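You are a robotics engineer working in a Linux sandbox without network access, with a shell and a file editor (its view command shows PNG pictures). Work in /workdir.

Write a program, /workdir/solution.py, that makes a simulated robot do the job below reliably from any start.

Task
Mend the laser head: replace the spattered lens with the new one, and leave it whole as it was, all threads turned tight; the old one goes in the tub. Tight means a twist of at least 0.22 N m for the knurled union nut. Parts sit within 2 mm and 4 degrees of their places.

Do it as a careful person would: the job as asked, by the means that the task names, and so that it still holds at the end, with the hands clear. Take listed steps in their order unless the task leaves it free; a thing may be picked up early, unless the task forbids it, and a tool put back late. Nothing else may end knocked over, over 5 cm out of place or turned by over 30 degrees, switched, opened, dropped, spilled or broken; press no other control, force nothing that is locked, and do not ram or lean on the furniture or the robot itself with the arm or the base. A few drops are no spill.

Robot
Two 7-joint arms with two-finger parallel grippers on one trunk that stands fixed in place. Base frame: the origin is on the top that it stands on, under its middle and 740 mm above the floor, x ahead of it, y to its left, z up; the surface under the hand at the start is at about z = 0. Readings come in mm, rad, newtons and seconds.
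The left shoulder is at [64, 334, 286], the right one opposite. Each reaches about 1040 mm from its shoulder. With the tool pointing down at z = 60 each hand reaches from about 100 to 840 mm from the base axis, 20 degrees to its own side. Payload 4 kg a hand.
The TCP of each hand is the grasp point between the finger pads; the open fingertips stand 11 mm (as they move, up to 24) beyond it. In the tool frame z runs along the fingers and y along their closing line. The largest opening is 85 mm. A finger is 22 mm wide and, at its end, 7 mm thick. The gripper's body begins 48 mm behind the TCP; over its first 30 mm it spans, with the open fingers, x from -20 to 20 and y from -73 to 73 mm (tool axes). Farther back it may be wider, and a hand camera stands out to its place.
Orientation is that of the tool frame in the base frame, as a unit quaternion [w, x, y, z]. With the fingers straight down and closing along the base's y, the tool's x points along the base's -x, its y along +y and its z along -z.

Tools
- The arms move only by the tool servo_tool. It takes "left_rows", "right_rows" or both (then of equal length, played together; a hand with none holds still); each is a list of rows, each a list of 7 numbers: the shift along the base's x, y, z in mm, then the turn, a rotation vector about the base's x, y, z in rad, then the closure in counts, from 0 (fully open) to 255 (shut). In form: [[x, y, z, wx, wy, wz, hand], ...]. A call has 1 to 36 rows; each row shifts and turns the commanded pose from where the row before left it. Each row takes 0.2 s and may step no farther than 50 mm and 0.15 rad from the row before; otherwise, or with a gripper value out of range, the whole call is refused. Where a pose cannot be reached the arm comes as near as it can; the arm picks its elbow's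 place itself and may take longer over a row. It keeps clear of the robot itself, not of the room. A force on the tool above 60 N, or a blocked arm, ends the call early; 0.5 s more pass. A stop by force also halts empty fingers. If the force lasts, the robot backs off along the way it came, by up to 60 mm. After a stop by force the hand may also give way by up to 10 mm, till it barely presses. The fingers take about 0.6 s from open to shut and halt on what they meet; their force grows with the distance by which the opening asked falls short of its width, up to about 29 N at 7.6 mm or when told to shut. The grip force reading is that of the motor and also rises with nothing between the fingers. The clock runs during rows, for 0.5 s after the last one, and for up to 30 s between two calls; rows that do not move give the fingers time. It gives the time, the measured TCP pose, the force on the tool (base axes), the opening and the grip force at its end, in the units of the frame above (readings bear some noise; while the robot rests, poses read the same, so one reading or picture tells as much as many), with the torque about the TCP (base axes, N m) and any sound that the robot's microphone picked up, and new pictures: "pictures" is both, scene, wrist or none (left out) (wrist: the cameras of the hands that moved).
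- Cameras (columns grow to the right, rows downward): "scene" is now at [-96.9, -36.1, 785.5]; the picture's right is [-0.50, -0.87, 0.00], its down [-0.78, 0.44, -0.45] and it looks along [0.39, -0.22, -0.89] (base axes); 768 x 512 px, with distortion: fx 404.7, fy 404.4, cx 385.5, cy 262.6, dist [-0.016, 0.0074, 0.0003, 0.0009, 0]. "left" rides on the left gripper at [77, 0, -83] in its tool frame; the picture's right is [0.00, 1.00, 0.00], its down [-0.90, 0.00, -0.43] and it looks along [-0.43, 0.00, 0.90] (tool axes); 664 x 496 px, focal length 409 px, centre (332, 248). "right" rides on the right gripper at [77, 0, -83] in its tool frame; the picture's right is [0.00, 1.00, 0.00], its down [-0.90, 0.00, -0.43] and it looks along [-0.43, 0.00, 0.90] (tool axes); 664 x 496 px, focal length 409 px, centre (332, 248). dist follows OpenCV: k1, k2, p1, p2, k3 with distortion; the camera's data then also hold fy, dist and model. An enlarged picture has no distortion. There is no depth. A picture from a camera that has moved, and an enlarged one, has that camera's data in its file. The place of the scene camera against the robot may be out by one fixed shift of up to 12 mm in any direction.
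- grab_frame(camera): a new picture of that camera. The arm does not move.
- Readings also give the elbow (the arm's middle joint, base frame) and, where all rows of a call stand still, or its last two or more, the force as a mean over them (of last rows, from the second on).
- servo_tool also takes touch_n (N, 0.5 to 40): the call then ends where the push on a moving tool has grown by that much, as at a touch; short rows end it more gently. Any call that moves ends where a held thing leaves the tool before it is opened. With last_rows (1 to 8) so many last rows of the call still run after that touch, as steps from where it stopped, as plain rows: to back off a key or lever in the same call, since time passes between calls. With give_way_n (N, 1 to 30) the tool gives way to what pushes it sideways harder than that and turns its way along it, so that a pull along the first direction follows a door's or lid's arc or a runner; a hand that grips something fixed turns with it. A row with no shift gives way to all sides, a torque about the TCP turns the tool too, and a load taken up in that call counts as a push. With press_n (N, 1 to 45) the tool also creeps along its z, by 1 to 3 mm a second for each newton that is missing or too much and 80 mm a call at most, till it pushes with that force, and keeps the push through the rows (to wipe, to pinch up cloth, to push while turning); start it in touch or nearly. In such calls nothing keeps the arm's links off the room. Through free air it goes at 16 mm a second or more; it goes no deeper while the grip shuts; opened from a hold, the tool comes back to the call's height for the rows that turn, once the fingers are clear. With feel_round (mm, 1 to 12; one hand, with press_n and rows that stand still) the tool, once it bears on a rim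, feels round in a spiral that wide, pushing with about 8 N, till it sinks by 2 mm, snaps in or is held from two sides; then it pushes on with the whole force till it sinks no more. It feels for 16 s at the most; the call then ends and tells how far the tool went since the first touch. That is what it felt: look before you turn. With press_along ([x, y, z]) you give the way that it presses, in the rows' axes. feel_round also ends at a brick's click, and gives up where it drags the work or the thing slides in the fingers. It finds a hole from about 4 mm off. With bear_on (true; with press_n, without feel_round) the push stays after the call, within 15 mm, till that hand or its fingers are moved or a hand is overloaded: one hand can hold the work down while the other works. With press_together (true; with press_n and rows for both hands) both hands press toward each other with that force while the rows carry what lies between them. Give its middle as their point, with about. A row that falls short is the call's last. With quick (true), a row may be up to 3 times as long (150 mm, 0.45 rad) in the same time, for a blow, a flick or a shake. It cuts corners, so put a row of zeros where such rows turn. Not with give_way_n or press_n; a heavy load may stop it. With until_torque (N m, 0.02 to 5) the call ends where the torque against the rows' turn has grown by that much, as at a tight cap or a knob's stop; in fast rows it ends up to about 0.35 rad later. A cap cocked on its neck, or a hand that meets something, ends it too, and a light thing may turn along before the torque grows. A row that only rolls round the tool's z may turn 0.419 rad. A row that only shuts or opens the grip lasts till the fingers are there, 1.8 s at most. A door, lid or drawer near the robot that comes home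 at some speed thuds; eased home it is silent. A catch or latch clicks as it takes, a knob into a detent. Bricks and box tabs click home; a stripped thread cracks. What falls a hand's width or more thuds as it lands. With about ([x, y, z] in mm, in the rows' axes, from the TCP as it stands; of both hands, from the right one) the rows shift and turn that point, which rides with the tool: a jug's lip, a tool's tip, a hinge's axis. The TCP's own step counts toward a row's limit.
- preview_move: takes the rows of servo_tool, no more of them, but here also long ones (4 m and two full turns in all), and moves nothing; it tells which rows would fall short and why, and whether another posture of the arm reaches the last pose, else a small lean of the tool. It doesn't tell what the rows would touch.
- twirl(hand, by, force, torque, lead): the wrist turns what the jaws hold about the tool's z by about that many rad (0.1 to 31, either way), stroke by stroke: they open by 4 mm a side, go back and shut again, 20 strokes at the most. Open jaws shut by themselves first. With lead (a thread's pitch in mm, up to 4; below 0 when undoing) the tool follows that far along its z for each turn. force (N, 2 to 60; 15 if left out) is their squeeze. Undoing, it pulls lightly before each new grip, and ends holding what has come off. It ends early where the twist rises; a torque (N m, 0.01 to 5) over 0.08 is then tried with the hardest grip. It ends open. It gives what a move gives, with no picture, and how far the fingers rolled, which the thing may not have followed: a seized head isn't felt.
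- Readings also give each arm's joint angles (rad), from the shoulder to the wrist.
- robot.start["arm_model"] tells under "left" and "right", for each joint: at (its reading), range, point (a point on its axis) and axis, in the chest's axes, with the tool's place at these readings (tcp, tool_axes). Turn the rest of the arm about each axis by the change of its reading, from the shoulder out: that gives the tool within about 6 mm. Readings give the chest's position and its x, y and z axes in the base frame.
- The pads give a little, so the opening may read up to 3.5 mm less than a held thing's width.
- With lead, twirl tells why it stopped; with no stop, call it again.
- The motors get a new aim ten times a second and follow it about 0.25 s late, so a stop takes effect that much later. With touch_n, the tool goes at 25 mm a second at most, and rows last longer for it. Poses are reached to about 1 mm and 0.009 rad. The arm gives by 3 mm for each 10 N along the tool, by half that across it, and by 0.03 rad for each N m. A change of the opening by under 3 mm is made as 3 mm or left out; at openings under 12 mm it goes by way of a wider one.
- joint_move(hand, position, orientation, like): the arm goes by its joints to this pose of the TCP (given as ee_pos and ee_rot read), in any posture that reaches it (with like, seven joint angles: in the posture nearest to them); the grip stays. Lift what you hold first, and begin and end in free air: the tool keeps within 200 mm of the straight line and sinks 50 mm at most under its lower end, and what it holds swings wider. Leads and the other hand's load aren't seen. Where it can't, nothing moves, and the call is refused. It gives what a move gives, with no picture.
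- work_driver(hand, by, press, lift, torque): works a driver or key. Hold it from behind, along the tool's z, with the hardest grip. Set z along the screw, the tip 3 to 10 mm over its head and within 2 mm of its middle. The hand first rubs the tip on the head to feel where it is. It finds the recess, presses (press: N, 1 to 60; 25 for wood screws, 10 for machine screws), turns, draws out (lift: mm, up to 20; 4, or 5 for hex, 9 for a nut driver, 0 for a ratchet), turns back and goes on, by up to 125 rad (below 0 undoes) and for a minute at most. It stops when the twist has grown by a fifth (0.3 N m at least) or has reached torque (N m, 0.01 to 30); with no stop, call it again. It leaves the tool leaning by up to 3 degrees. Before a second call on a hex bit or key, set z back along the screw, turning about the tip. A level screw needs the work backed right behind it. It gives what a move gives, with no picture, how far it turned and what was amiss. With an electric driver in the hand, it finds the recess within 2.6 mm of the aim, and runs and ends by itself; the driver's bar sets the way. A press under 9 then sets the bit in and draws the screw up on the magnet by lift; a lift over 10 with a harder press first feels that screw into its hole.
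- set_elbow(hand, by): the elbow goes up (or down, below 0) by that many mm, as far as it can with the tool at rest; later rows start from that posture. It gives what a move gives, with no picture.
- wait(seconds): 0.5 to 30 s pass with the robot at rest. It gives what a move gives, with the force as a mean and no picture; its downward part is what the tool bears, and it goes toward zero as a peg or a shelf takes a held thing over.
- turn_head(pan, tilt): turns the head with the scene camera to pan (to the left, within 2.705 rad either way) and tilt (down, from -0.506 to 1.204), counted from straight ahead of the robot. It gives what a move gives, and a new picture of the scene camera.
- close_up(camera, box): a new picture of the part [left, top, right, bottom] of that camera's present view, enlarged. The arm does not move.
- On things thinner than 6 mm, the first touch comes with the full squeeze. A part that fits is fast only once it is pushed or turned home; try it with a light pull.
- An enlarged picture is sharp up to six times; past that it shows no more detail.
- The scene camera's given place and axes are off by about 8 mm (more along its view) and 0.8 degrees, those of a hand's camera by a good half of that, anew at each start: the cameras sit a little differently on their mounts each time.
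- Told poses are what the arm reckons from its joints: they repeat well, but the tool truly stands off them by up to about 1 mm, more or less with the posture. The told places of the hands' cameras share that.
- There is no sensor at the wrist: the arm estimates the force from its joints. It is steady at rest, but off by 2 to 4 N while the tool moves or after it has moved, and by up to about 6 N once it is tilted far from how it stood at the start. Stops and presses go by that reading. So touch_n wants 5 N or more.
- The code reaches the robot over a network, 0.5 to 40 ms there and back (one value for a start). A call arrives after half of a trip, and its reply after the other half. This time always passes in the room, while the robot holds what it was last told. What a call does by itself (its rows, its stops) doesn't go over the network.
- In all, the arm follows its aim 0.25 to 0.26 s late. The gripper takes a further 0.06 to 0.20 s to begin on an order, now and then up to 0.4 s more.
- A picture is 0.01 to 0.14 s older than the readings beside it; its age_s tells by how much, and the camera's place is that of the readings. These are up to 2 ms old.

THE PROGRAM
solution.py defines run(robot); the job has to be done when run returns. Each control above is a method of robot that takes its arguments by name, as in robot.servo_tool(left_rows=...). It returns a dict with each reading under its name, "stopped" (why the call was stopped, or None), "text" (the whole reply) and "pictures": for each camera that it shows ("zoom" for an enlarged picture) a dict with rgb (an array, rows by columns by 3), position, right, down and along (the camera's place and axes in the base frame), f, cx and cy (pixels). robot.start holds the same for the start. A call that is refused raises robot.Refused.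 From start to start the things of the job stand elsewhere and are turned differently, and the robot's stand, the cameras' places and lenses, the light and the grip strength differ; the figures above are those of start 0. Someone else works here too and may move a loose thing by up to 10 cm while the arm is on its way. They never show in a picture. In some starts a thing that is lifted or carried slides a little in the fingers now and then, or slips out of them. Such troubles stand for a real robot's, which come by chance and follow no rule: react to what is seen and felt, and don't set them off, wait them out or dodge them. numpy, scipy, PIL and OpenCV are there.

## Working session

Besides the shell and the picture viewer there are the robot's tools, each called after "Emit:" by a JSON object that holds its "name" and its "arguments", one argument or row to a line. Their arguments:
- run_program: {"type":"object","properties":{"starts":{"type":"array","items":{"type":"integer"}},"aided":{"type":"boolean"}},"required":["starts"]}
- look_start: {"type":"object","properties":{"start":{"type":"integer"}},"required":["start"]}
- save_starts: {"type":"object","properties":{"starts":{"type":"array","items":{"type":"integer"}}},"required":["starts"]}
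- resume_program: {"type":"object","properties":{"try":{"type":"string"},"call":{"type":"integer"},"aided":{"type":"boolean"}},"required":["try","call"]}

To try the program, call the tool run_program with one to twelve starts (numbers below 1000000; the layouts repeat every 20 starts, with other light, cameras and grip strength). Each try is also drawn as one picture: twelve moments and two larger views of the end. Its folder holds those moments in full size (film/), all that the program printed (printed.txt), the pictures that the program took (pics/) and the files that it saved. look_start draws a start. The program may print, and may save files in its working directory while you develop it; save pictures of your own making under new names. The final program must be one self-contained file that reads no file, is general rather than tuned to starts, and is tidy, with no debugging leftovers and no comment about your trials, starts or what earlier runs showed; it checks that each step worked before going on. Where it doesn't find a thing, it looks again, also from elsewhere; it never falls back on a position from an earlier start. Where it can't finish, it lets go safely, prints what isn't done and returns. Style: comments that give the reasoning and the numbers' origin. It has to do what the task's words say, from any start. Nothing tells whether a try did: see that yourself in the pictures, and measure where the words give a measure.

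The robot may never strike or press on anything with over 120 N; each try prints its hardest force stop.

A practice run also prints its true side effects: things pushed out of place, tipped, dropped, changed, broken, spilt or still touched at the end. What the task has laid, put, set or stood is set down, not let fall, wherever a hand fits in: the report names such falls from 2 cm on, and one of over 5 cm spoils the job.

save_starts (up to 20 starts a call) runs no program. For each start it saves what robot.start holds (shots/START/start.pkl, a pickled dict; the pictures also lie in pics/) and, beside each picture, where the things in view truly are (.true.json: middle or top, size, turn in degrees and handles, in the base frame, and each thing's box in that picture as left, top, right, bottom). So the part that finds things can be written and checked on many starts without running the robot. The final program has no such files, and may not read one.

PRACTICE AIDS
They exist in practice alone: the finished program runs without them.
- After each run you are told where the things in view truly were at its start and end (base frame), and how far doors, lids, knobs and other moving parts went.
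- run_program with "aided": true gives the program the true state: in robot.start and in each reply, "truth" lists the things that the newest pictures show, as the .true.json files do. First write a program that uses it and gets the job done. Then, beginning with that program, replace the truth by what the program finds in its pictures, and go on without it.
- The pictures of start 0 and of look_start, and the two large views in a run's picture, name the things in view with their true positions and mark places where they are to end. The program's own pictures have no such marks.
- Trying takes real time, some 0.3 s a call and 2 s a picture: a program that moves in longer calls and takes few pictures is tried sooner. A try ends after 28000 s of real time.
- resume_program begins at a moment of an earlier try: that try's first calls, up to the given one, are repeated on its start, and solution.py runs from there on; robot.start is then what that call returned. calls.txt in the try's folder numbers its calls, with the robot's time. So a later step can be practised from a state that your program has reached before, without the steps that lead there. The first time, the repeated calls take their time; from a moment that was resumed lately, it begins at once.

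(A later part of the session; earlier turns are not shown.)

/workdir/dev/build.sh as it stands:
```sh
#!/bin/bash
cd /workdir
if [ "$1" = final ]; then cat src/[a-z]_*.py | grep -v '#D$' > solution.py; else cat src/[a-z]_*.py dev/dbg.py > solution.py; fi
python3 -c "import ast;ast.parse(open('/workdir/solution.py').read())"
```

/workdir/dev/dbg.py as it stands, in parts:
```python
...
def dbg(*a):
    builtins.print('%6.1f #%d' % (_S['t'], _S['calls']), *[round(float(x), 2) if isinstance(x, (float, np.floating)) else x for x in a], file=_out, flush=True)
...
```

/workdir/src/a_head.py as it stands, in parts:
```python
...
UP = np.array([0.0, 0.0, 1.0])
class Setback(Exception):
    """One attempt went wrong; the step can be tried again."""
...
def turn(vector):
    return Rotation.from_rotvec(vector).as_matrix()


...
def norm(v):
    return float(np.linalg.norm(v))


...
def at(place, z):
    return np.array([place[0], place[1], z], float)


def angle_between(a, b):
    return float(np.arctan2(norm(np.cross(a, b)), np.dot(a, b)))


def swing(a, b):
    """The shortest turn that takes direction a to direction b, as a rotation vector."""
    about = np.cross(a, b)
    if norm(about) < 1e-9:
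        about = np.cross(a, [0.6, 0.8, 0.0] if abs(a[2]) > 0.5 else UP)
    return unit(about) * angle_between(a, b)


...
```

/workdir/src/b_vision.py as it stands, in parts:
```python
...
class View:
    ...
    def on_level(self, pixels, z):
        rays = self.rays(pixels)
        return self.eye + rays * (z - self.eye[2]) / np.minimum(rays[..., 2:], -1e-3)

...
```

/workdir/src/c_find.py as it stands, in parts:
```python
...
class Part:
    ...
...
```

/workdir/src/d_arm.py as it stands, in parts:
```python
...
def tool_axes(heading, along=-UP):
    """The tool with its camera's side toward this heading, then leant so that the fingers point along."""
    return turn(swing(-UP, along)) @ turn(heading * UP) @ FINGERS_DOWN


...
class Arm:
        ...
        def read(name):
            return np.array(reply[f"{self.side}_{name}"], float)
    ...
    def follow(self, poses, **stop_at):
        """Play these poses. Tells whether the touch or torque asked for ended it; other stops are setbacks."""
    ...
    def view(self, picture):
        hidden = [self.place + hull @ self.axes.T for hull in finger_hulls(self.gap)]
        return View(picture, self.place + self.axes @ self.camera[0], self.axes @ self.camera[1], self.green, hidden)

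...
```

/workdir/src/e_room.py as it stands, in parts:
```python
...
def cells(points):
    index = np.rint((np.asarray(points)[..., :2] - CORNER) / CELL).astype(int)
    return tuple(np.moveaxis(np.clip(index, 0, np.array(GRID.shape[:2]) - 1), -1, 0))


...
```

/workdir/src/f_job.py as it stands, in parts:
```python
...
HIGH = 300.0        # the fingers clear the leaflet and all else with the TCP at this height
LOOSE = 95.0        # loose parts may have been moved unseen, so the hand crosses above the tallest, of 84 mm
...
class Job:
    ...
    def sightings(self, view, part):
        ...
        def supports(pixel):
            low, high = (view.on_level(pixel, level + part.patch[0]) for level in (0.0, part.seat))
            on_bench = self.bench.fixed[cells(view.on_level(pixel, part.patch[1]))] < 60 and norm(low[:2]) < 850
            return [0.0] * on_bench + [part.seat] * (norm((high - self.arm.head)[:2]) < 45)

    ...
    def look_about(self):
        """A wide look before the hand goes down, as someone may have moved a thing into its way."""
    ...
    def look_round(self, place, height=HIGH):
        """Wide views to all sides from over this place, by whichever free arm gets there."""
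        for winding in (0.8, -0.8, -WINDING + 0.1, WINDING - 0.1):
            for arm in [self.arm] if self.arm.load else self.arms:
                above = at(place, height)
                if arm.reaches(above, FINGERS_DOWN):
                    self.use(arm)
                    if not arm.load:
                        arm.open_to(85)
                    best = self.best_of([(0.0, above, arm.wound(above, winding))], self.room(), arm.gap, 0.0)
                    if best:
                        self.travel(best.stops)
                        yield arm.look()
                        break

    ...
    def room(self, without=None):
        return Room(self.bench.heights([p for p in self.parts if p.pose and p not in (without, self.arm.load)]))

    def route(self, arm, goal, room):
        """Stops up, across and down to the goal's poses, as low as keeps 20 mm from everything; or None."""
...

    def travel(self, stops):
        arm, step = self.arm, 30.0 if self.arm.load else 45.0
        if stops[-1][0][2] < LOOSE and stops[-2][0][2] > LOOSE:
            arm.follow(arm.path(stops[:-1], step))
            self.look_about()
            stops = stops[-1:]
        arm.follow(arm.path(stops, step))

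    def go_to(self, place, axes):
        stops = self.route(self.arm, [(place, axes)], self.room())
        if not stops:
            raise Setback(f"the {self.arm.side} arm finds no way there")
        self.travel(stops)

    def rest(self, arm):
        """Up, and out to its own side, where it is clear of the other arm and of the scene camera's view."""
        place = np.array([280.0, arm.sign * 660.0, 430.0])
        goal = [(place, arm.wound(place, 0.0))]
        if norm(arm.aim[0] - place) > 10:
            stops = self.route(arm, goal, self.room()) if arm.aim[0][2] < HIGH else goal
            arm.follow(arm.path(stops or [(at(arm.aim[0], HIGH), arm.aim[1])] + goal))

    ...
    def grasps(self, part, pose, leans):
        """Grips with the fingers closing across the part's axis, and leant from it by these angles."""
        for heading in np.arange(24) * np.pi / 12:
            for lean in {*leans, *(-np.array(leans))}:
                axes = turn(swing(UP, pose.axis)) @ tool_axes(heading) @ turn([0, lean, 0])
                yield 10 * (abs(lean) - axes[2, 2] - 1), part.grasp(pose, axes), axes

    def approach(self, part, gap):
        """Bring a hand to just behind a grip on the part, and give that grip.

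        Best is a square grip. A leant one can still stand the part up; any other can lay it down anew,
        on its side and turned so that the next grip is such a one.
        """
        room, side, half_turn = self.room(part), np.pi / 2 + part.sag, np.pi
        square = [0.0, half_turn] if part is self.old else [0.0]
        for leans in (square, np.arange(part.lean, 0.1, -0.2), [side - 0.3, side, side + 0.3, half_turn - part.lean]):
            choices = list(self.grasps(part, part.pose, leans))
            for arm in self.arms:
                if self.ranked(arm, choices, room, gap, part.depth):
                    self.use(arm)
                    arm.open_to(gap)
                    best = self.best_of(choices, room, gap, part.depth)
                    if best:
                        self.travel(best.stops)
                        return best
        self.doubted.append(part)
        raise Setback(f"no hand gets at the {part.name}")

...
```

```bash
        arm, part = self.arm, self.arm.load
        self.check_grip()
        if angle_between(arm.grip.axis, -UP) > 0.12:
            return self.park()    # to take it again, squarely
        pose = Pose(at(arm.head, NUT_FREE if part is self.nut else part.seat), UP)
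        # It starts clear over what is on the head, with a last look just before it has to fit in.
        looks = [100.0, 72.0] if part is self.nut else [25.0, 10.0]
        axes = arm.wound(pose.foot, WINDING - 0.4 if part is self.nut else 0.0)
        self.go_to(*self.holding_at(pose.lifted(looks[0]), axes))
        for _ in range(4):
            short = self.lower(pose, looks)
            dbg("on head", part.name, short, arm.force)  #D
            if short < 2:
                break
            arm.go(arm.aim[0] + 8 * UP)
            looks = [short + 8]
        self.release()
        if part.seated and part is not self.nut:
            self.look_at_head()

    # ------------------------------------------------------------ the union nut

    def feel_tip(self, winding):
        """The nozzle's tip stands in the way of the palm: touch it, to grip the nut as deep as that allows."""
        self.use(self.arms[0])
        arm = self.arm
        arm.open_to(66)
        self.go_to(at(arm.head, 225), arm.wound(arm.head, winding))
        arm.go(at(arm.head, 152), step=5.0, touch_n=7)
        arm.go(at(arm.head, 140), step=1.5, touch_n=6)
        dbg("tip", arm.place, arm.force)  #D
        if arm.place[2] > 148:    # the tip is 192 mm up and the palm 48 mm behind the TCP
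            self.doubted.append(self.nut)
            raise Setback("the hand met something over the head")
        return arm.place[2] + 1.0

    def regrip(self, winding, height, squeeze=10.0):
        """Let go of the nut, wind the wrist, and take it again, asking for so many mm less than its width."""
        arm = self.arm
        arm.open_to(66)
        arm.go(at(arm.head, height + 1), arm.wound(arm.head, winding), turn_step=0.41)
        arm.go(at(arm.head, height))
        arm.open_to(self.nut.width - squeeze)
        dbg("regrip", arm.place, arm.gap, arm.force, arm.torque)  #D

    def nut_is_free(self):
        """Pull 4 mm: on its thread the nut holds the hand back with some 10 N, and off it, it comes along."""
        arm = self.arm
        start = arm.place[2]
        arm.advance(-4.0, step=2.0)
        dbg("pull", arm.place[2] - start, arm.force, arm.gap)  #D
        free = arm.place[2] - start > 2.8 and arm.force[2] > -4
        arm.advance(4.0, step=2.0)
        return free

    def unscrew(self):
        lowest, stroke = self.feel_tip(-WINDING), 2 * WINDING
        arm = self.arm
        # From tight it takes four turns, a little over five strokes.
        first_pull, self.tight, self.nut.seated = 5 if self.tight else 0, False, False
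        for count in range(12):
            self.regrip(-WINDING, lowest)
            if count >= first_pull and self.nut_is_free():
                self.nut.pose = Pose(at(arm.head, NUT_FREE), UP)
                self.take(self.nut)
                arm.go(arm.aim[0] + 25 * UP, step=5.0)
                self.check_grip()
                arm.go(arm.aim[0] + 85 * UP, step=10.0)
                return
            arm.roll(stroke, rise=PITCH * stroke / (2 * np.pi))
        raise Setback("the union nut does not come off")

    def bears_twist(self, height):
        """With a fresh, hard grip, turn on in small steps. Tells whether the nut then holds against the twist."""
        arm = self.arm
        self.regrip(0.0, height)
        slack = arm.torque[2]
        for _ in range(10):
            arm.roll(-0.012)
            dbg("twist", arm.torque[2], slack, arm.winding(arm.place, arm.axes), arm.gap)  #D
            if min(arm.torque[2], arm.torque[2] - slack) > TIGHT:
                return True
        return False

    def screw_tight(self):
        lowest, stroke = self.feel_tip(WINDING), 2 * WINDING
        arm, sink = self.arm, PITCH * stroke / (2 * np.pi)
        for count in range(12):
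            self.regrip(WINDING, lowest + sink)
            stopped = arm.roll(-stroke, rise=-sink, until_torque=0.3)
            dbg("stroke", count, stopped, arm.winding(*arm.aim), arm.torque, arm.force)  #D
            if stopped and self.bears_twist(lowest):
                self.tight = True
                break
        arm.open_to(66)
        arm.go(at(arm.head, 220))
        self.doubted.append(self.nut)
        self.see(self.nut)    # a nut that is tight while still high is cocked, and has to come off again
        if not self.tight:
            self.nut.seated = False
            raise Setback("the union nut does not get tight")

    # ------------------------------------------------------------ what to do next

    def in_order(self):
        """Whether all that is on the head belongs there and sits right."""
        return self.stack == self.wanted[:len(self.stack)] and all(part.seated for part in self.stack)

    def step(self):
        """Do the next thing that the state of the work calls for. Tells whether the job is done."""
        load, due = self.arm.load, self.wanted[len(self.stack):][:1]
        doubted = [part for part in self.doubted if part not in self.stack[:-1]]
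        dbg("STEP load", load and load.name, [p.name + "?" * (not p.seated) for p in self.stack], [p.name for p in doubted])  #D
        if load is self.old:
            self.put_in_tub()
        elif load:
            (self.put_on_head if self.in_order() and load in due else self.park)()
        elif doubted:
            self.search(doubted[0])
        elif not self.in_order():
            top = self.stack[-1]
            threaded = top is self.nut and norm((top.pose.foot - self.arm.head)[:2]) < 4 and top.pose.foot[2] < 108
            self.unscrew() if threaded else self.pick(top)
        elif not self.in_tub():
            self.pick(self.old)
        elif due:
            self.pick(*due)
        elif not self.tight:
            self.screw_tight()
        else:
            self.locate_tub()
            self.see(self.old)
            return self.in_tub()
        return False

    def back_off(self):
        """After a setback: out of touch with whatever the hand has met."""
        arm = self.arm
        if arm.load:
            arm.go(arm.aim[0] + 15 * UP, step=5.0)
        elif arm.aim[0][2] < 200:
            arm.open_to(min(arm.gap + 12, 85))
            arm.advance(-40, step=10.0)

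    def work(self):
        self.prepare()
        setbacks = 0
        # With nothing amiss the job takes 15 steps, and a fall adds up to six.
        for _ in range(100):
            try:
                if self.step():
                    return
                continue
            except Slip as slip:
                # It may have struck the head as it fell.
                self.doubted += [slip.part] + self.stack[-1:]
                print(f"Looking for it, as {slip}.")
                dbg("SLIP", slip, slip.part.pose.foot)  #D
            except (Setback, self.robot.Refused) as why:
                print(f"Once more, as {why}.")
                dbg("SETBACK", why)  #D
            setbacks += 1
            if setbacks > 30:
                break
            try:
                self.back_off()
            except Slip as slip:
                self.doubted.append(slip.part)
            except Setback:
                pass
        raise Trouble("too much went wrong")

    def let_go(self):
        """Lower what the hand still holds until it rests on something, and leave it there."""
        arm = self.arm
        arm.go(at(arm.aim[0], 15.0), step=5.0, touch_n=6)
        arm.load = None
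        arm.open_to(85)

    def wind_up(self):
        """Empty the hands and take them clear, and tell what is left undone."""
        for action in (self.park, self.let_go, lambda: self.rest(self.arm)):
            if self.arm.load or action not in (self.park, self.let_go):
                try:
                    action()
                except (Setback, self.robot.Refused) as why:
                    print(f"While clearing up, {why}.")
        undone = [f"the {part.name} is not in its place on the head" for part in self.wanted
                  if part not in self.stack or not part.seated]
        undone += ["the union nut is not tight"] * (not self.tight)
        undone += ["the spattered lens is not in the tub"] * (not (self.bench and self.in_tub()))
        print("Not done: " + "; ".join(undone) + "." if undone else "The laser head is mended.")
        dbg("DONE", undone)  #D


def run(robot):
    robot = dbg_robot(robot)  #D
    job = Job(robot)
    dbg_job(job)  #D
    try:
        job.work()
    except (Trouble, Setback, robot.Refused) as why:
        print(f"Stopping, as {why}.")
        dbg("TROUBLE", why)  #D
    job.wind_up()
EOF
python3 - <<'EOF'
def sub(path, old, new):
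    s=open(path).read(); assert s.count(old)==1,(path,old,s.count(old)); open(path,'w').write(s.replace(old,new))
sub('/workdir/src/c_find.py','''Sighting = namedtuple("Sighting", "sure pose")
''','''Sighting = namedtuple("Sighting", "sure pose")


def best_sighting(sightings):
    return max(sightings, key=lambda found: found.sure, default=Sighting(0.0, None))
''')
sub('/workdir/src/c_find.py','''        self.pose = None
''','''        self.depth = self.shape.height - self.tip + 14    # this far behind a grip, the fingers are clear of it
        self.pose = None
''')
sub('/workdir/src/c_find.py','''    def fit_to(self, view, guess, reach, screens):
        return fit(''','''    def grasp(self, pose, axes):
        """The TCP's place for gripping it at this pose with the tool turned so."""
        along = -np.dot(axes[:, 2], pose.axis)
        # The pads meet its axis 5 mm behind their tips. Their corners must stay off the end that it may stand on.
        height, spare = self.waist, 4 + 5 * abs(along) + 9 * np.sqrt(max(1 - along ** 2, 0))
        if along > 0.99:
            height = self.tip + 5
        elif abs(along) > 0.4:
            height = max(height, spare) if along > 0 else min(height, self.shape.height - spare)
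        return pose.point(height) - (fingertip(self.width) - 5) * axes[:, 2]

    def fit_to(self, view, guess, reach, screens):
        return fit(''')
sub('/workdir/src/d_arm.py','''    def go(self, place, axes=None, step=45.0, **stop_at):
        return self.follow(self.path([(place, self.aim[1] if axes is None else axes)], step), **stop_at)''','''    def go(self, place, axes=None, step=45.0, **stop_at):
        return self.follow(self.path([(place, self.aim[1] if axes is None else axes)], step), **stop_at)

    def wind(self, winding):
        self.roll(winding - self.winding(*self.aim))''')
sub('/workdir/src/f_job.py','''            arm.go(at(head, height), arm.wound(head, winding), turn_step=0.41)
''','''            arm.go(at(head, height))
            arm.wind(winding)
''')
sub('/workdir/src/f_job.py','''        arm.go(at(arm.head, height + 1), arm.wound(arm.head, winding), turn_step=0.41)
''','''        arm.go(at(arm.head, height + 1))
        arm.wind(winding)
''')
sub('/workdir/src/f_job.py','''

class Job:''','''
Plan = namedtuple("Plan", "place axes stops")


class Job:''')
sub('/workdir/dev/dbg.py','''def dbg_truth(tag, part, pose, sure):
''','''def dbg_truth(tag, part, best):
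    sure, pose = best
    if pose is None: return dbg(tag.upper(), part.name, 'none')
''')
EOF
dev/build.sh && grep -n "_SEAT" solution.py; wc -l solution.py
```

```text
1545 solution.py
```

```bash
cd /workdir && cat > dev/ed.py <<'EOF'
def sub(path, old, new):
    path='/workdir/src/'+path
    s=open(path).read(); assert s.count(old)==1,(path,old,s.count(old)); open(path,'w').write(s.replace(old,new))
EOF
python3 - <<'EOF'
exec(open('/workdir/dev/ed.py').read())
F='f_job.py'
sub(F,'''            stops = self.route(arm, goal, self.room()) if arm.aim[0][2] < HIGH else goal
            arm.follow(arm.path(stops or [(at(arm.aim[0], HIGH), arm.aim[1])] + goal))''','''            stops = self.bench and self.route(arm, goal, self.room())
            arm.follow(arm.path(stops or [(at(arm.aim[0], max(arm.aim[0][2], HIGH)), arm.aim[1])] + goal))''')
sub(F,'''            on_bench = self.bench.fixed[cells(view.on_level(pixel, part.patch[1]))] < 60 and norm(low[:2]) < 850
''','''            on_bench = norm(low[:2]) < 850 and bool(self.bench.fixed[cells(view.on_level(pixel, part.patch[1]))] < 60)
''')
sub(F,'''    def travel(self, stops):
        arm, step = self.arm, 30.0 if self.arm.load else 45.0
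        if stops[-1][0][2] < LOOSE and stops[-2][0][2] > LOOSE:
            arm.follow(arm.path(stops[:-1], step))
            self.look_about()
            stops = stops[-1:]
''','''    def travel(self, plan):
        arm, stops, step = self.arm, plan.stops, 30.0 if self.arm.load else 45.0
        if plan.place[2] < LOOSE < stops[-2][0][2]:
            arm.follow(arm.path(stops[:-1], step))
            self.look_about()
            stops = stops[-1:]
''')
sub(F,"        self.travel(stops)\n","        self.travel(Plan(place, axes, stops))\n")
s=open('/workdir/src/f_job.py').read().replace('self.travel(best.stops)','self.travel(best)'); open('/workdir/src/f_job.py','w').write(s)
sub(F,'''        for heading in np.arange(24) * np.pi / 12:
            for lean in {*leans, *(-np.array(leans))}:
                axes = turn(swing(UP, pose.axis)) @ tool_axes(heading) @ turn([0, lean, 0])
                yield 10 * (abs(lean) - axes[2, 2] - 1), part.grasp(pose, axes), axes''','''        for heading in np.arctan2(pose.axis[1], pose.axis[0]) + np.arange(24) * np.pi / 12:
            for lean in {*leans, *(-np.array(leans))}:
                axes = pose.axes @ tool_axes(heading) @ turn([0, lean, 0])
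                yield 15 * angle_between(axes[:, 2], -UP), part.grasp(pose, axes), axes''')
sub(F,'''        room, side, half_turn = self.room(part), np.pi / 2 + part.sag, np.pi
        square = [0.0, half_turn] if part is self.old else [0.0]
        for leans in (square, np.arange(part.lean, 0.1, -0.2), [side - 0.3, side, side + 0.3, half_turn - part.lean]):
''','''        room, side = self.room(part), np.pi / 2 + part.sag
        kinds = [[0.0], [*np.arange(part.lean, 0.1, -0.2)], [side - 0.3, side, side + 0.3, np.pi - part.lean]]
        for leans in [sum(kinds, [np.pi])] if part is self.old else kinds:    # any way up will do in the tub
''')
sub(F,'''        dbg("regrip", arm.place, arm.gap, arm.force, arm.torque)  #D
''','''        dbg("regrip", arm.place, arm.gap, arm.force, arm.torque)  #D
        if abs(arm.gap - self.nut.width) > 4.5:
            self.doubted.append(self.nut)
            raise Setback("the fingers did not close on the union nut")
''')
sub('c_find.py','''        self.depth = self.shape.height - self.tip + 14    # this far behind a grip, the fingers are clear of it
''','''        # This far behind any grip on it, the fingertips are clear of it.
        self.depth = max(self.shape.height - self.tip, np.hypot(self.shape.radius, self.shape.height / 2) + 5) + 12
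''')
EOF
dev/build.sh; cat > dev/lg.sh <<'EOF'
#!/bin/bash
# short log: dev/lg.sh RUNPREFIX [pattern]
for d in /workdir/runs/$1*; do echo "== $(basename $d)"; grep -E "${2:-SLIP|SETBACK|TROUBLE|CRASH|DONE|MOVED|Error|preview|thud|crack}" $d/out.txt | cut -c1-${3:-170}; done
EOF
chmod +x dev/lg.sh
```

```text
(no output)
```

Emit:
{"name": "run_program", "arguments": {
  "starts": [0,7,3,12],
  "aided": true
}}

```text
start 0: the program ran to its end; ended at 1161 s after 853 calls; force stops 0; side effects: none; picture: runs/014_start0/film.png
truly, at the start (base frame, mm): new lens middle [458.0, -84.0, 8.0], turned 133.0 degrees; welding nozzle middle [275.0, -100.0, 150.0], turned -90.0 degrees; knurled union nut middle [275.0, -100.0, 114.0], turned -90.0 degrees; used tub top [275.0, -285.0, 4.0], turned -90.0 degrees; tub middle [275.0, -285.0, 16.0], turned -90.0 degrees; laser head leaflet middle [618.0, -176.0, 133.0], turned -92.0 degrees
truly, at the end (base frame, mm): welding nozzle middle [275.0, -100.0, 150.0], turned 156.0 degrees; knurled union nut middle [275.0, -100.0, 114.0], turned 173.0 degrees; spattered lens middle [275.0, -285.0, 12.0], turned -62.0 degrees; used tub top [275.0, -285.0, 4.0], turned -90.0 degrees
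Looking for it, as the union nut slipped out of the fingers.
Once more, as the union nut does not get tight.
Once more, as the union nut does not get tight.
The laser head is mended.

start 7: the program ran to its end; ended at 899 s after 673 calls; force stops 0; side effects: cover glass old was dropped, not set down; picture: runs/014_start7/film.png
truly, at the start (base frame, mm): new lens middle [88.0, 59.0, 8.0], turned 79.0 degrees; welding nozzle middle [225.0, 100.0, 150.0], turned -90.0 degrees; knurled union nut middle [225.0, 100.0, 114.0], turned -90.0 degrees; used tub top [225.0, -85.0, 4.0], turned -90.0 degrees; laser head leaflet middle [428.0, 220.0, 133.0], turned -95.0 degrees; tub middle [225.0, -85.0, 16.0], turned -90.0 degrees
truly, at the end (base frame, mm): welding nozzle middle [225.0, 100.0, 150.0], turned -91.0 degrees; knurled union nut middle [225.0, 100.0, 114.0], turned 95.0 degrees; spattered lens middle [219.0, -54.0, 12.0], turned 14.0 degrees; used tub top [225.0, -85.0, 4.0], turned -90.0 degrees
Looking for it, as the spattered lens slipped out of the fingers.
Once more, as the left arm finds no way there.
Once more, as the left arm finds no way there.
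Once more, as the left arm finds no way there.
Once more, as the left arm finds no way there.
Once more, as the left arm finds no way there.
Once more, as the union nut does not get tight.
The laser head is mended.

start 3: the program ran to its end; ended at 481 s after 349 calls; force stops 0; side effects: none; picture: runs/014_start3/film.png
truly, at the start (base frame, mm): new lens middle [198.0, 261.0, 14.0], turned -21.0 degrees; welding nozzle middle [275.0, 100.0, 150.0], turned -90.0 degrees; knurled union nut middle [275.0, 100.0, 114.0], turned -90.0 degrees; used tub top [275.0, -85.0, 4.0], turned -90.0 degrees; laser head leaflet middle [486.0, 160.0, 133.0], turned -86.0 degrees; optics pad middle [232.0, 258.0, 3.0], turned -55.0 degrees; tub middle [275.0, -85.0, 16.0], turned -90.0 degrees
truly, at the end (base frame, mm): welding nozzle middle [274.0, 100.0, 150.0], turned -145.0 degrees; knurled union nut middle [275.0, 100.0, 114.0], turned 34.0 degrees; spattered lens middle [276.0, -86.0, 12.0], turned -75.0 degrees; used tub top [275.0, -85.0, 4.0], turned -90.0 degrees
The laser head is mended.

start 12: the program ran to its end; ended at 431 s after 302 calls; force stops 0; side effects: none; picture: runs/014_start12/film.png
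truly, at the start (base frame, mm): new lens middle [191.0, -19.0, 14.0], turned -151.0 degrees; welding nozzle middle [225.0, 50.0, 150.0], turned -90.0 degrees; knurled union nut middle [225.0, 50.0, 114.0], turned -90.0 degrees; used tub top [225.0, -135.0, 4.0], turned -90.0 degrees; laser head leaflet middle [421.0, 113.0, 133.0], turned -97.0 degrees; optics pad middle [220.0, 220.0, 3.0], turned -90.0 degrees; tub middle [225.0, -135.0, 16.0], turned -90.0 degrees
truly, at the end (base frame, mm): welding nozzle middle [225.0, 51.0, 150.0], turned -115.0 degrees; knurled union nut middle [225.0, 50.0, 114.0], turned 21.0 degrees; spattered lens middle [226.0, -134.0, 12.0], turned -60.0 degrees; used tub top [225.0, -135.0, 4.0], turned -90.0 degrees
Once more, as the new lens had been moved.
The laser head is mended.
```

```bash
cd /workdir; dev/lg.sh 014; grep -E "stroke|twist|regrip|tip|SEE union|SETBACK" runs/014_start0/out.txt | sed -n 12,130p | cut -c1-150
```

```text
== 014_start0
 186.9 #116     heard: thud
 186.9 #116 SLIP the union nut slipped out of the fingers [136.11 -98.38 220.71]
 572.7 #438 SETBACK the union nut does not get tight
 929.4 #715 SETBACK the union nut does not get tight
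1160.9 #853 DONE []
== 014_start12
 252.5 #172 SETBACK the new lens had been moved
 431.3 #302 DONE []
== 014_start3
 481.3 #349 DONE []
== 014_start7
 189.3 #115    preview: left hand would fall short: row 5, 6, 7 (row 5: the arm would meet the other arm; short by 32.0 mm and 0.0 rad; another posture of the arm r
 189.3 #116    preview: left hand would fall short: row 5, 6, 7 (row 5: the arm would meet the other arm; short by 20.0 mm and 0.0 rad; another posture of the arm r
 207.9 #129    preview: left hand would fall short: row 1, 2, 3 (row 1: the arm would meet the other arm; short by 28.0 mm and 0.0 rad; another posture of the arm r
 207.9 #130    preview: left hand would fall short: row 1, 2, 3 (row 1: the arm would meet the other arm; short by 40.0 mm and 0.0 rad; another posture of the arm r
 244.7 #159     heard: thud
 244.7 #159 SLIP the spattered lens slipped out of the fingers [224.57 -66.52 144.64]
 301.8 #214    preview: left hand would fall short: row 4, 5, 6 (row 4: the arm would meet the other arm; short by 5.0 mm and 0.0 rad; another posture of the arm re
 301.8 #215    preview: left hand would fall short: row 5, 6, 7 (row 5: the arm would meet the other arm; short by 80.0 mm and 0.0 rad; another posture of the arm r
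 313.0 #226    preview: left hand would fall short: row 1, 2, 3 (row 1: the arm would meet the other arm; short by 29.0 mm and 0.0 rad; another posture of the arm r
 313.0 #227    preview: left hand would fall short: row 1, 2, 3 (row 1: the arm would meet the other arm; short by 41.0 mm and 0.0 rad; another posture of the arm r
 313.0 #228    preview: left hand would fall short: row 1 (row 1: the arm would meet the other arm; short by 5.0 mm and 0.0 rad; another posture of the arm reaches 
 313.0 #229    preview: left hand would fall short: row 1, 2, 3 (row 1: the arm would meet the other arm; short by 47.0 mm and 0.0 rad; another posture of the arm r
 313.0 #229 SETBACK the left arm finds no way there
 314.9 #232    preview: left hand would fall short: row 1, 2, 3 (row 1: the arm would meet the other arm; short by 36.0 mm and 0.0 rad; another posture of the arm r
 314.9 #233    preview: left hand would fall short: row 1, 2, 3 (row 1: the arm would meet the other arm; short by 50.0 mm and 0.0 rad; another posture of the arm r
 314.9 #234    preview: left hand would fall short: row 1 (row 1: the arm would meet the other arm; short by 5.0 mm and 0.0 rad; another posture of the arm reaches 
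 314.9 #235    preview: left hand would fall short: row 1, 2, 3 (row 1: the arm would meet the other arm; short by 55.0 mm and 0.0 rad; another posture of the arm r
 314.9 #235 SETBACK the left arm finds no way there
 316.9 #238    preview: left hand would fall short: row 1, 2, 3 (row 1: the arm would meet the other arm; short by 44.0 mm and 0.0 rad; another posture of the arm r
 316.9 #239    preview: left hand would fall short: row 1, 2, 3 (row 1: the arm would meet the other arm; short by 56.0 mm and 0.0 rad; another posture of the arm r
 316.9 #240    preview: left hand would fall short: row 1 (row 1: the arm would meet the other arm; short by 4.0 mm and 0.0 rad; another posture of the arm reaches 
 316.9 #241    preview: left hand would fall short: row 1, 2, 3 (row 1: the arm would meet the other arm; short by 61.0 mm and 0.0 rad; another posture of the arm r
 316.9 #241 SETBACK the left arm finds no way there
 318.7 #244    preview: left hand would fall short: row 1, 2, 3 (row 1: the arm would meet the other arm; short by 52.0 mm and 0.0 rad; another posture of the arm r
 318.7 #245    preview: left hand would fall short: row 1, 2, 3 (row 1: the arm would meet the other arm; short by 65.0 mm and 0.0 rad; another posture of the arm r
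 318.7 #246    preview: left hand would fall short: row 1 (row 1: the arm would meet the other arm; short by 5.0 mm and 0.0 rad; another posture of the arm reaches 
 318.7 #247    preview: left hand would fall short: row 1, 2, 3 (row 1: the arm would meet the other arm; short by 70.0 mm and 0.0 rad; another posture of the arm r
 318.7 #247 SETBACK the left arm finds no way there
 320.5 #250    preview: left hand would fall short: row 1, 2 (row 1: the arm would meet the other arm; short by 130.0 mm and 0.0 rad; another posture of the arm rea
 320.5 #251    preview: left hand would fall short: row 1, 2, 3 (row 1: the arm would meet the other arm; short by 72.0 mm and 0.0 rad; another posture of the arm r
 320.5 #252    preview: left hand would fall short: row 1 (row 1: the arm would meet the other arm; short by 5.0 mm and 0.0 rad; another posture of the arm reaches 
 320.5 #253    preview: left hand would fall short: row 1, 2, 3 (row 1: the arm would meet the other arm; short by 77.0 mm and 0.0 rad; another posture of the arm r
 320.5 #253 SETBACK the left arm finds no way there
 322.2 #256    preview: left hand would fall short: row 1, 2 (row 1: the arm would meet the other arm; short by 126.0 mm and 0.0 rad; another posture of the arm rea
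 322.2 #257    preview: left hand would fall short: row 1, 2, 3 (row 1: the arm would meet the other arm; short by 76.0 mm and 0.0 rad; another posture of the arm r
 571.3 #454 SETBACK the union nut does not get tight
 898.6 #673 DONE []
 220.8 #136 SEE union nut c [ 162.21 -205.95   17.96] tilt 0.07 sure 0.63 ERR [ 0.2  0.1 -0. ] true tilt 0
 327.7 #236 SEE union nut c [ 162.07 -206.24   16.97] tilt 0.07 sure 0.7 ERR [ 0.1 -0.2 -1. ] true tilt 0
 355.0 #253 SEE union nut c [ 275.17 -100.37  119.24] tilt 0.4 sure 0.91 ERR [ 0.2 -0.4 -0.8] true tilt 0
 363.6 #258 tip [273.9 -99.5 144. ] [0.2 0.5 1.3]
 367.6 #263 regrip [275.3 -99.9 145.8] 53.1 [ 1.7 -1.6  0.9] [ 0.04 -0.11  0.02]
 372.2 #264 stroke 0 False -2.4 [ 0.09 -0.1  -0.09] [ 2.6 -2.4  2.8]
 379.9 #269 regrip [275.2 -99.3 146.4] 53.6 [ 2.  -0.9  1.9] [-0.04  0.05 -0.04]
 384.1 #270 stroke 1 False -2.4 [-0.2  -0.19 -0.16] [-0.9  1.1  1.7]
 391.9 #275 regrip [275.1 -99.6 146.5] 53.6 [ 2.3 -2.   4. ] [ 0.15 -0.1  -0.08]
 396.0 #276 stroke 2 False -2.4 [ 0.04 -0.09 -0.21] [ 0.8 -2.2  2.2]
 403.6 #281 regrip [275.  -99.7 146.8] 53.6 [ 2.4 -0.4  4.6] [-0.13  0.16 -0.19]
 409.2 #282 stroke 3 False -2.4 [-0.14 -0.14  0.  ] [-0.8  0.7  3.1]
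 417.6 #287 regrip [275.2 -99.9 148.2] 52.0 [ 1.6 -0.4  7.3] [ 0.02  0.26 -0.17]
 421.7 #288 stroke 4 False -2.4 [ 0.16  0.01 -0.11] [-0.4  1.8  6.4]
 430.1 #293 regrip [275.3 -99.5 146.7] 52.4 [0.3 1.  4.7] [-0.2   0.02 -0.06]
 432.0 #294 stroke 5 True 0.89 [ 0.12 -0.05 -0.19] [-0.3  0.2  1.6]
 436.4 #299 regrip [ 274.3 -100.4  145.6] 52.9 [-1.8  1.4  4.8] [-0.08 -0.57 -0.2 ]
 437.1 #300 twist 0.02 -0.2 0.01 52.9
 438.3 #301 twist -0.06 -0.2 -0.02 51.5
 439.1 #302 twist -0.02 -0.2 -0.03 51.5
 439.8 #303 twist -0.01 -0.2 -0.04 51.3
 440.5 #304 twist 0.09 -0.2 -0.06 51.3
 441.2 #305 twist 0.11 -0.2 -0.07 51.3
 441.9 #306 twist 0.07 -0.2 -0.08 51.3
 442.6 #307 twist 0.02 -0.2 -0.09 50.8
 443.3 #308 twist 0.12 -0.2 -0.1 50.8
 444.0 #309 twist 0.29 -0.2 -0.11 50.8
 451.1 #314 regrip [275.1 -99.9 146.5] 51.5 [2.6 2.4 1.7] [-0.03  0.18 -0.09]
 451.9 #315 stroke 6 True 2.37 [ 0.35  0.25 -0.26] [2.8 2.6 2.8]
 458.5 #320 regrip [ 275.2 -100.6  146.9] 51.3 [1.7 1.8 6.6] [ 0.05  0.14 -0.26]
 459.2 #321 twist -0.01 -0.26 0.01 51.3
 459.9 #322 twist 0.02 -0.26 -0.01 51.3
 460.6 #323 twist 0.06 -0.26 -0.02 51.3
 461.3 #324 twist 0.11 -0.26 -0.03 51.3
 462.1 #325 twist 0.15 -0.26 -0.04 51.3
 462.8 #326 twist 0.12 -0.26 -0.05 51.3
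 463.5 #327 twist 0.19 -0.26 -0.07 51.3
 464.2 #328 twist 0.22 -0.26 -0.07 51.3
 464.9 #329 twist 0.27 -0.26 -0.09 51.3
 465.6 #330 twist 0.23 -0.26 -0.1 51.3
 472.5 #335 regrip [ 275.1 -100.3  146.4] 52.0 [ 1.7 -2.4  4.5] [ 0.17 -0.09  0.03]
 473.8 #336 stroke 7 True 1.93 [-0.08 -0.2  -0.29] [ 0.2 -0.9  1.9]
 479.8 #341 regrip [274.7 -99.6 146.4] 52.0 [0.7 0.7 3.6] [-0.02  0.23 -0.13]
 480.6 #342 twist 0.06 -0.13 -0.01 51.5
 481.3 #343 twist 0.01 -0.13 -0.02 51.5
 482.1 #344 twist -0.12 -0.13 -0.04 51.5
 482.8 #345 twist -0.06 -0.13 -0.05 51.5
 483.5 #346 twist -0.03 -0.13 -0.06 51.3
 484.2 #347 twist 0.0 -0.13 -0.07 51.3
 484.9 #348 twist 0.03 -0.13 -0.08 51.3
 485.7 #349 twist 0.05 -0.13 -0.1 50.8
 486.4 #350 twist 0.19 -0.13 -0.1 50.8
 487.1 #351 twist 0.3 -0.13 -0.11 50.8
 493.8 #356 regrip [ 275.  -100.   146.7] 51.5 [ 0.9 -0.4  2.3] [0.06 0.1  0.03]
 494.6 #357 stroke 8 True 2.39 [ 0.11  0.03 -0.24] [-0.3 -0.6  2.5]
 500.7 #362 regrip [275.  -99.7 146.7] 51.5 [1.3 2.4 5.6] [-0.08  0.33 -0.19]
 501.4 #363 twist 0.0 -0.19 -0.01 51.5
 502.1 #364 twist 0.04 -0.19 -0.02 51.5
 502.8 #365 twist -0.06 -0.19 -0.03 51.5
 503.6 #366 twist -0.03 -0.19 -0.05 51.3
 504.3 #367 twist -0.03 -0.19 -0.06 51.3
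 505.0 #368 twist -0.04 -0.19 -0.07 51.3
 505.7 #369 twist -0.07 -0.19 -0.08 50.8
 506.4 #370 twist 0.11 -0.19 -0.09 50.8
 507.1 #371 twist 0.21 -0.19 -0.1 50.8
 507.9 #372 twist 0.32 -0.19 -0.11 50.8
 514.3 #377 regrip [ 275.  -100.1  146.6] 51.5 [ 2.2 -2.8  2.2] [ 0.4   0.15 -0.11]
 515.1 #378 stroke 9 True 2.37 [ 0.01 -0.04 -0.36] [0.6 0.7 2.9]
 521.2 #383 regrip [274.8 -99.8 147. ] 51.5 [-2.1  1.5  7. ] [ 0.08  0.22 -0.22]
 521.9 #384 twist 0.03 -0.22 -0.0 51.5
 522.6 #385 twist 0.03 -0.22 -0.01 51.5
 523.3 #386 twist 0.02 -0.22 -0.03 51.3
 524.0 #387 twist 0.07 -0.22 -0.04 51.3
 524.8 #388 twist 0.01 -0.22 -0.05 51.3
 525.5 #389 twist -0.02 -0.22 -0.06 50.8
 526.2 #390 twist 0.02 -0.22 -0.07 50.8
 526.9 #391 twist 0.19 -0.22 -0.08 50.8
 527.6 #392 twist 0.25 -0.22 -0.09 50.8
 528.3 #393 twist 0.3 -0.22 -0.09 50.8
 535.0 #398 regrip [ 275.  -100.3  146.5] 51.5 [ 2.4 -1.3  3.3] [ 0.13  0.02 -0.12]
 535.9 #399 stroke 10 True 2.36 [ 0.14  0.22 -0.16] [2.4 1.2 2.4]
 542.0 #404 regrip [ 275.  -100.   146.8] 51.3 [0.5 1.3 5.9] [ 0.27  0.15 -0.1 ]
 542.7 #405 twist 0.07 -0.1 0.01 51.3
 543.4 #406 twist 0.1 -0.1 -0.01 51.3
 544.1 #407 twist 0.07 -0.1 -0.02 51.3
 544.8 #408 twist 0.15 -0.1 -0.03 51.3
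 545.5 #409 twist 0.17 -0.1 -0.05 51.3
 546.2 #410 twist 0.21 -0.1 -0.05 51.3
 547.0 #411 twist 0.23 -0.1 -0.06 51.3
 547.7 #412 twist 0.25 -0.1 -0.08 51.3
 548.4 #413 twist 0.21 -0.1 -0.09 51.3
 549.1 #414 twist 0.22 -0.1 -0.1 51.3
 555.9 #419 regrip [ 274.9 -100.1  146.6] 52.0 [ 1.7 -1.2  4.6] [-0.11 -0.02 -0.12]
 556.8 #420 stroke 11 True 2.29 [ 0.08  0.32 -0.43] [3.8 2.9 3.4]
 563.3 #425 regrip [ 275.4 -101.   147. ] 51.3 [2.1 2.7 4.3] [0.02 0.19 0.08]
 564.0 #426 twist 0.19 0.08 0.0 51.3
 564.7 #427 twist 0.25 0.08 -0.01 51.3
 565.4 #428 twist 0.32 0.08 -0.02 51.3
 566.1 #429 twist 0.34 0.08 -0.03 51.3
 566.8 #430 twist 0.33 0.08 -0.04 51.3
 567.5 #431 twist 0.26 0.08 -0.06 51.3
 568.3 #432 twist 0.4 0.08 -0.07 51.3
 569.0 #433 twist 0.41 0.08 -0.08 51.3
 569.7 #434 twist 0.41 0.08 -0.09 51.3
 570.4 #435 twist 0.4 0.08 -0.1 51.3
 572.7 #438 SEE union nut c [ 275.17 -100.13  113.27] tilt 0.17 sure 0.89 ERR [ 0.2 -0.1 -0.7] true tilt 0
 572.7 #438 SETBACK the union nut does not get tight
 583.8 #443 tip [ 273.9 -101.4  143.9] [0.  0.1 1.9]
 587.6 #448 regrip [274.3 -99.8 146.2] 52.4 [1.1 0.9 5. ] [ 0.07  0.19 -0.12]
 601.9 #456 regrip [274.2 -99.7 144.7] 53.1 [-2.2 -0.8  2.5] [ 0.19 -0.37 -0.14]
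 616.0 #464 regrip [274.1 -99.6 144.5] 53.6 [-1.3 -0.8  1.6] [ 0.14 -0.17 -0.12]
 630.4 #472 regrip [274.5 -99.7 144.7] 54.1 [ 0.  -0.9  2.4] [ 0.19  0.06 -0.09]
 643.9 #480 regrip [274.5 -99.8 144.9] 53.6 [0.5 0.4 0.5] [ 0.   -0.03 -0.19]
 657.6 #488 regrip [ 274.9 -100.   144.5] 53.1 [ 2.8 -2.8  0.3] [ 0.25  0.13 -0.26]
 671.7 #496 regrip [274.5 -99.7 144.7] 53.6 [ 0.5 -0.4  1.3] [ 0.22  0.08 -0.19]
 701.4 #515 SEE union nut c [275.17 -99.86 119.57] tilt 0.82 sure 0.77 ERR [ 0.2  0.1 -0.4] true tilt 0
 710.1 #520 tip [ 274.2 -100.2  143.9] [ 2.1 -0.7  3.8]
 714.1 #525 regrip [275.2 -99.1 145.9] 53.1 [ 3.1 -2.4  2.8] [ 0.23  0.13 -0.15]
 718.8 #526 stroke 0 False -2.4 [ 0.   -0.1  -0.17] [ 0.1 -2.6  1.5]
```

```bash
cd /workdir && grep -v -E " (pic|judge) " runs/014_start7/out.txt | awk '/GRIP spattered/{f=1} f' | head -60 | cut -c1-190
```

```text
(no output)
```

View /workdir/runs/014_start7/film.png

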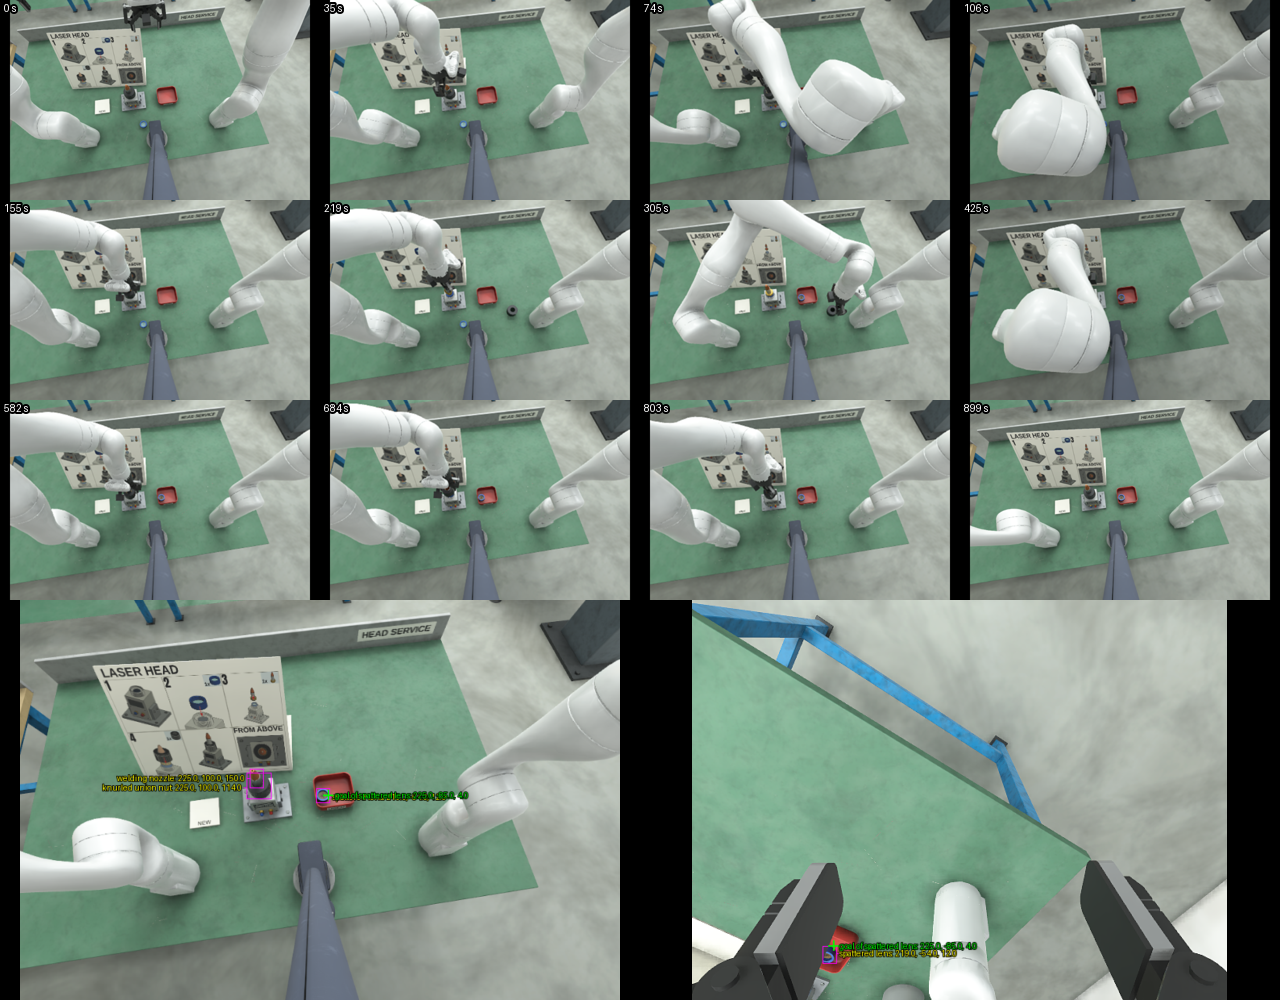

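```bash
cd /workdir && grep -v -E " (pic|judge) |regrip|twist" runs/014_start7/out.txt | cut -c1-200 | awk 'NR>14 && NR<92' | grep -v preview; grep preview runs/014_start7/out.txt | sed -n 1p
```

```text
 189.3 #117 best left -7.78 [ 120.53 -200.08   42.29] -0.12 [-0.01 -0.06 -1.  ] 37
 200.1 #122 GRIP union nut c [ 120.37 -201.75   28.28] tilt 1.08 sure 0.76 ERR [-0.6  0.2  0.3] true tilt 3
 200.1 #122    in hand [-0.66  0.14 42.75] [ 3.56 -0.22]
 203.7 #124    stopped: stopped in row 10 (left hand): the force on the tool changed by as much as was asked; the commanded pose now lies on the row's line, as far 
 203.7 #124 set down union nut [ 120. -202.    0.] [0. 0. 1.] -0.12
 205.9 #127 SEE union nut c [ 120.1  -200.83   16.98] tilt 0.38 sure 0.63 ERR [ 0.1  1.2 -1. ] true tilt 0
 205.9 #127 STEP load None ['spattered lens', 'nozzle'] []
 207.9 #131 best left 2.08 [224.67 100.38 158.19] -0.08 [ 0.  0. -1.] 18
 211.5 #133 SEE nozzle c [224.35 100.9  149.38] tilt 0.17 sure 0.72 ERR [-0.7  0.9 -0.6] true tilt 0
 219.0 #137 STEP load nozzle ['spattered lens'] []
 219.0 #138 GRIP nozzle c [224.89 100.95 170.86] tilt 0.29 sure 0.85 ERR [-0.1  1.   0.9] true tilt 0
 219.0 #138    in hand [ 0.5   0.16 49.94] [-0.16 -0.19]
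 219.0 #139 best left -8.31 [119.99 -13.64  49.94] -0.16 [ 0.  0. -1.] 35
 227.0 #144 GRIP nozzle c [120.16 -14.32  54.27] tilt 0.2 sure 0.8 ERR [0.2 0.7 0.3] true tilt 0
 227.0 #144    in hand [ 0.36  0.12 50.03] [-0.03 -0.18]
 230.4 #146    stopped: stopped in row 9 (left hand): the force on the tool changed by as much as was asked; the commanded pose now lies on the row's line, as far a
 230.4 #146 set down nozzle [120. -14.   0.] [ 0. -0.  1.] 0.37
 232.8 #149 SEE nozzle c [120.87 -13.27  40.33] tilt 0.46 sure 0.79 ERR [-0.1  1.7 -1.7] true tilt 0
 232.8 #149 STEP load None ['spattered lens'] []
 234.3 #151 best left 20.08 [224.67 100.38 127.66] -0.08 [ 0.  0. -1.] 94
 236.4 #153 SEE spattered lens c [224.37 100.51 106.93] tilt 0.04 sure 0.87 ERR [-0.6  0.5 -0.1] true tilt 0
 242.6 #157 STEP load spattered lens [] []
 242.6 #158 best left 2.8 [225. -80. 170.] 0.8 [ 0.  0. -1.] 1
 244.7 #159    stopped: stopped in row 8 (left hand): the held thing left the tool; the commanded pose is now the measured one
 244.7 #159     heard: thud
 244.7 #159 SLIP the spattered lens slipped out of the fingers [224.57 -66.52 144.64]
 247.2 #161 STEP load None [] ['spattered lens']
 248.5 #163 best left 2.8 [224.52 -66.6  300.  ] 0.8 [ 0.  0. -1.] 1
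 250.0 #166 SEE spattered lens c [216.81 -51.62   3.64] tilt 15.82 sure 0.9 ERR [-2.2  2.4 -8.4] true tilt 0
 250.0 #166 STEP load None [] []
 252.7 #168 best left 8.04 [87.03 58.54 26.93] 1.12 [-0.02 -0.   -1.  ] 12
 258.4 #172 SEE new lens c [86.96 59.62  7.52] tilt 0.43 sure 0.92 ERR [-1.   0.6 -0.5] true tilt 0
 263.7 #176 STEP load new lens [] []
 263.7 #177 GRIP new lens c [87.39 58.97 28.41] tilt 0.04 sure 0.92 ERR [-0.6 -0.   0.4] true tilt 0
 263.7 #177    in hand [ 0.86 -0.03 28.08] [-0.67  0.61]
 269.1 #181 GRIP new lens c [224.88 100.2  131.76] tilt 0.42 sure 0.91 ERR [-0.1  0.2  0.8] true tilt 0
 269.1 #181    in hand [ 0.66 -0.06 28.33] [-0.34  0.5 ]
 270.6 #183 GRIP new lens c [224.26 100.25 116.58] tilt 0.17 sure 0.92 ERR [0.3 0.2 0.6] true tilt 0
 270.6 #183    in hand [ 0.76 -0.06 28.21] [-0.55  0.54]
 273.5 #185    stopped: stopped in row 7 (left hand): the force on the tool changed by as much as was asked; the commanded pose now lies on the row's line, as far a
 273.5 #185 on head new lens 0.38 [0.9 0.4 0.9]
 275.5 #188 SEE new lens c [224.74  99.95 107.12] tilt 0.22 sure 0.88 ERR [-0.3 -0.1  0.1] true tilt 0
 275.5 #189 head [224.51 100.44   0.  ] 0.77
 275.5 #189 STEP load None ['new lens'] []
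 277.4 #191 best left 2.19 [120.87 -13.21  48.51] -0.07 [ 0.   -0.01 -1.  ] 14
 282.4 #195 SEE nozzle c [120.92 -13.37  40.48] tilt 0.41 sure 0.81 ERR [-0.1  1.6 -1.5] true tilt 0
 288.9 #199 STEP load nozzle ['new lens'] []
 288.9 #200 GRIP nozzle c [120.71 -14.31  62.71] tilt 0.08 sure 0.84 ERR [0.7 0.7 0.7] true tilt 0
 288.9 #200    in hand [ 1.53 -0.   48.1 ] [0.09 0.05]
 292.9 #204 GRIP nozzle c [224.77 101.07 175.38] tilt 0.22 sure 0.86 ERR [-0.2  1.1  0.4] true tilt 0
 292.9 #204    in hand [ 1.59 -0.02 48.01] [0.02 0.08]
 294.4 #206 GRIP nozzle c [224.62 100.59 159.95] tilt 0.09 sure 0.86 ERR [-0.4  0.6 -0. ] true tilt 0
 294.4 #206    in hand [ 1.67  0.03 48.14] [-0.16  0.04]
 297.4 #208    stopped: stopped in row 8 (left hand): the force on the tool changed by as much as was asked; the commanded pose now lies on the row's line, as far a
 297.4 #208 on head nozzle 0.65 [ 0.8  0.9 -1.2]
 300.1 #211 SEE nozzle c [224.1  100.86 149.36] tilt 0.12 sure 0.81 ERR [-0.9  0.9 -0.6] true tilt 0
 300.1 #212 head [225.29 100.45   0.  ] 0.83
 300.1 #212 STEP load None ['new lens', 'nozzle'] []
 301.8 #216 best left 2.21 [ 120.25 -200.92   43.9 ] -0.11 [-0.01  0.   -1.  ] 18
 306.0 #220 SEE union nut c [ 120.47 -201.28   17.38] tilt 0.36 sure 0.64 ERR [ 0.5  0.7 -0.6] true tilt 0
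 313.0 #224 STEP load union nut ['new lens', 'nozzle'] []
 313.0 #225 GRIP union nut c [ 120.36 -200.89   37.57] tilt 0.65 sure 0.81 ERR [ 0.4  1.1 -0.4] true tilt 0
 313.0 #225    in hand [ 0.37 -0.29 44.43] [-0.88  0.61]
 313.0 #229 SETBACK the left arm finds no way there
 314.9 #230 STEP load union nut ['new lens', 'nozzle'] []
 314.9 #231 GRIP union nut c [ 121.02 -201.44   52.27] tilt 0.59 sure 0.81 ERR [0.  0.6 0.3] true tilt 0
 314.9 #231    in hand [ 0.35 -0.27 44.43] [-0.85  0.54]
 189.3 #115    preview: left hand would fall short: row 5, 6, 7 (row 5: the arm would meet the other arm; short by 32.0 mm and 0.0 rad; another posture of the arm r
```

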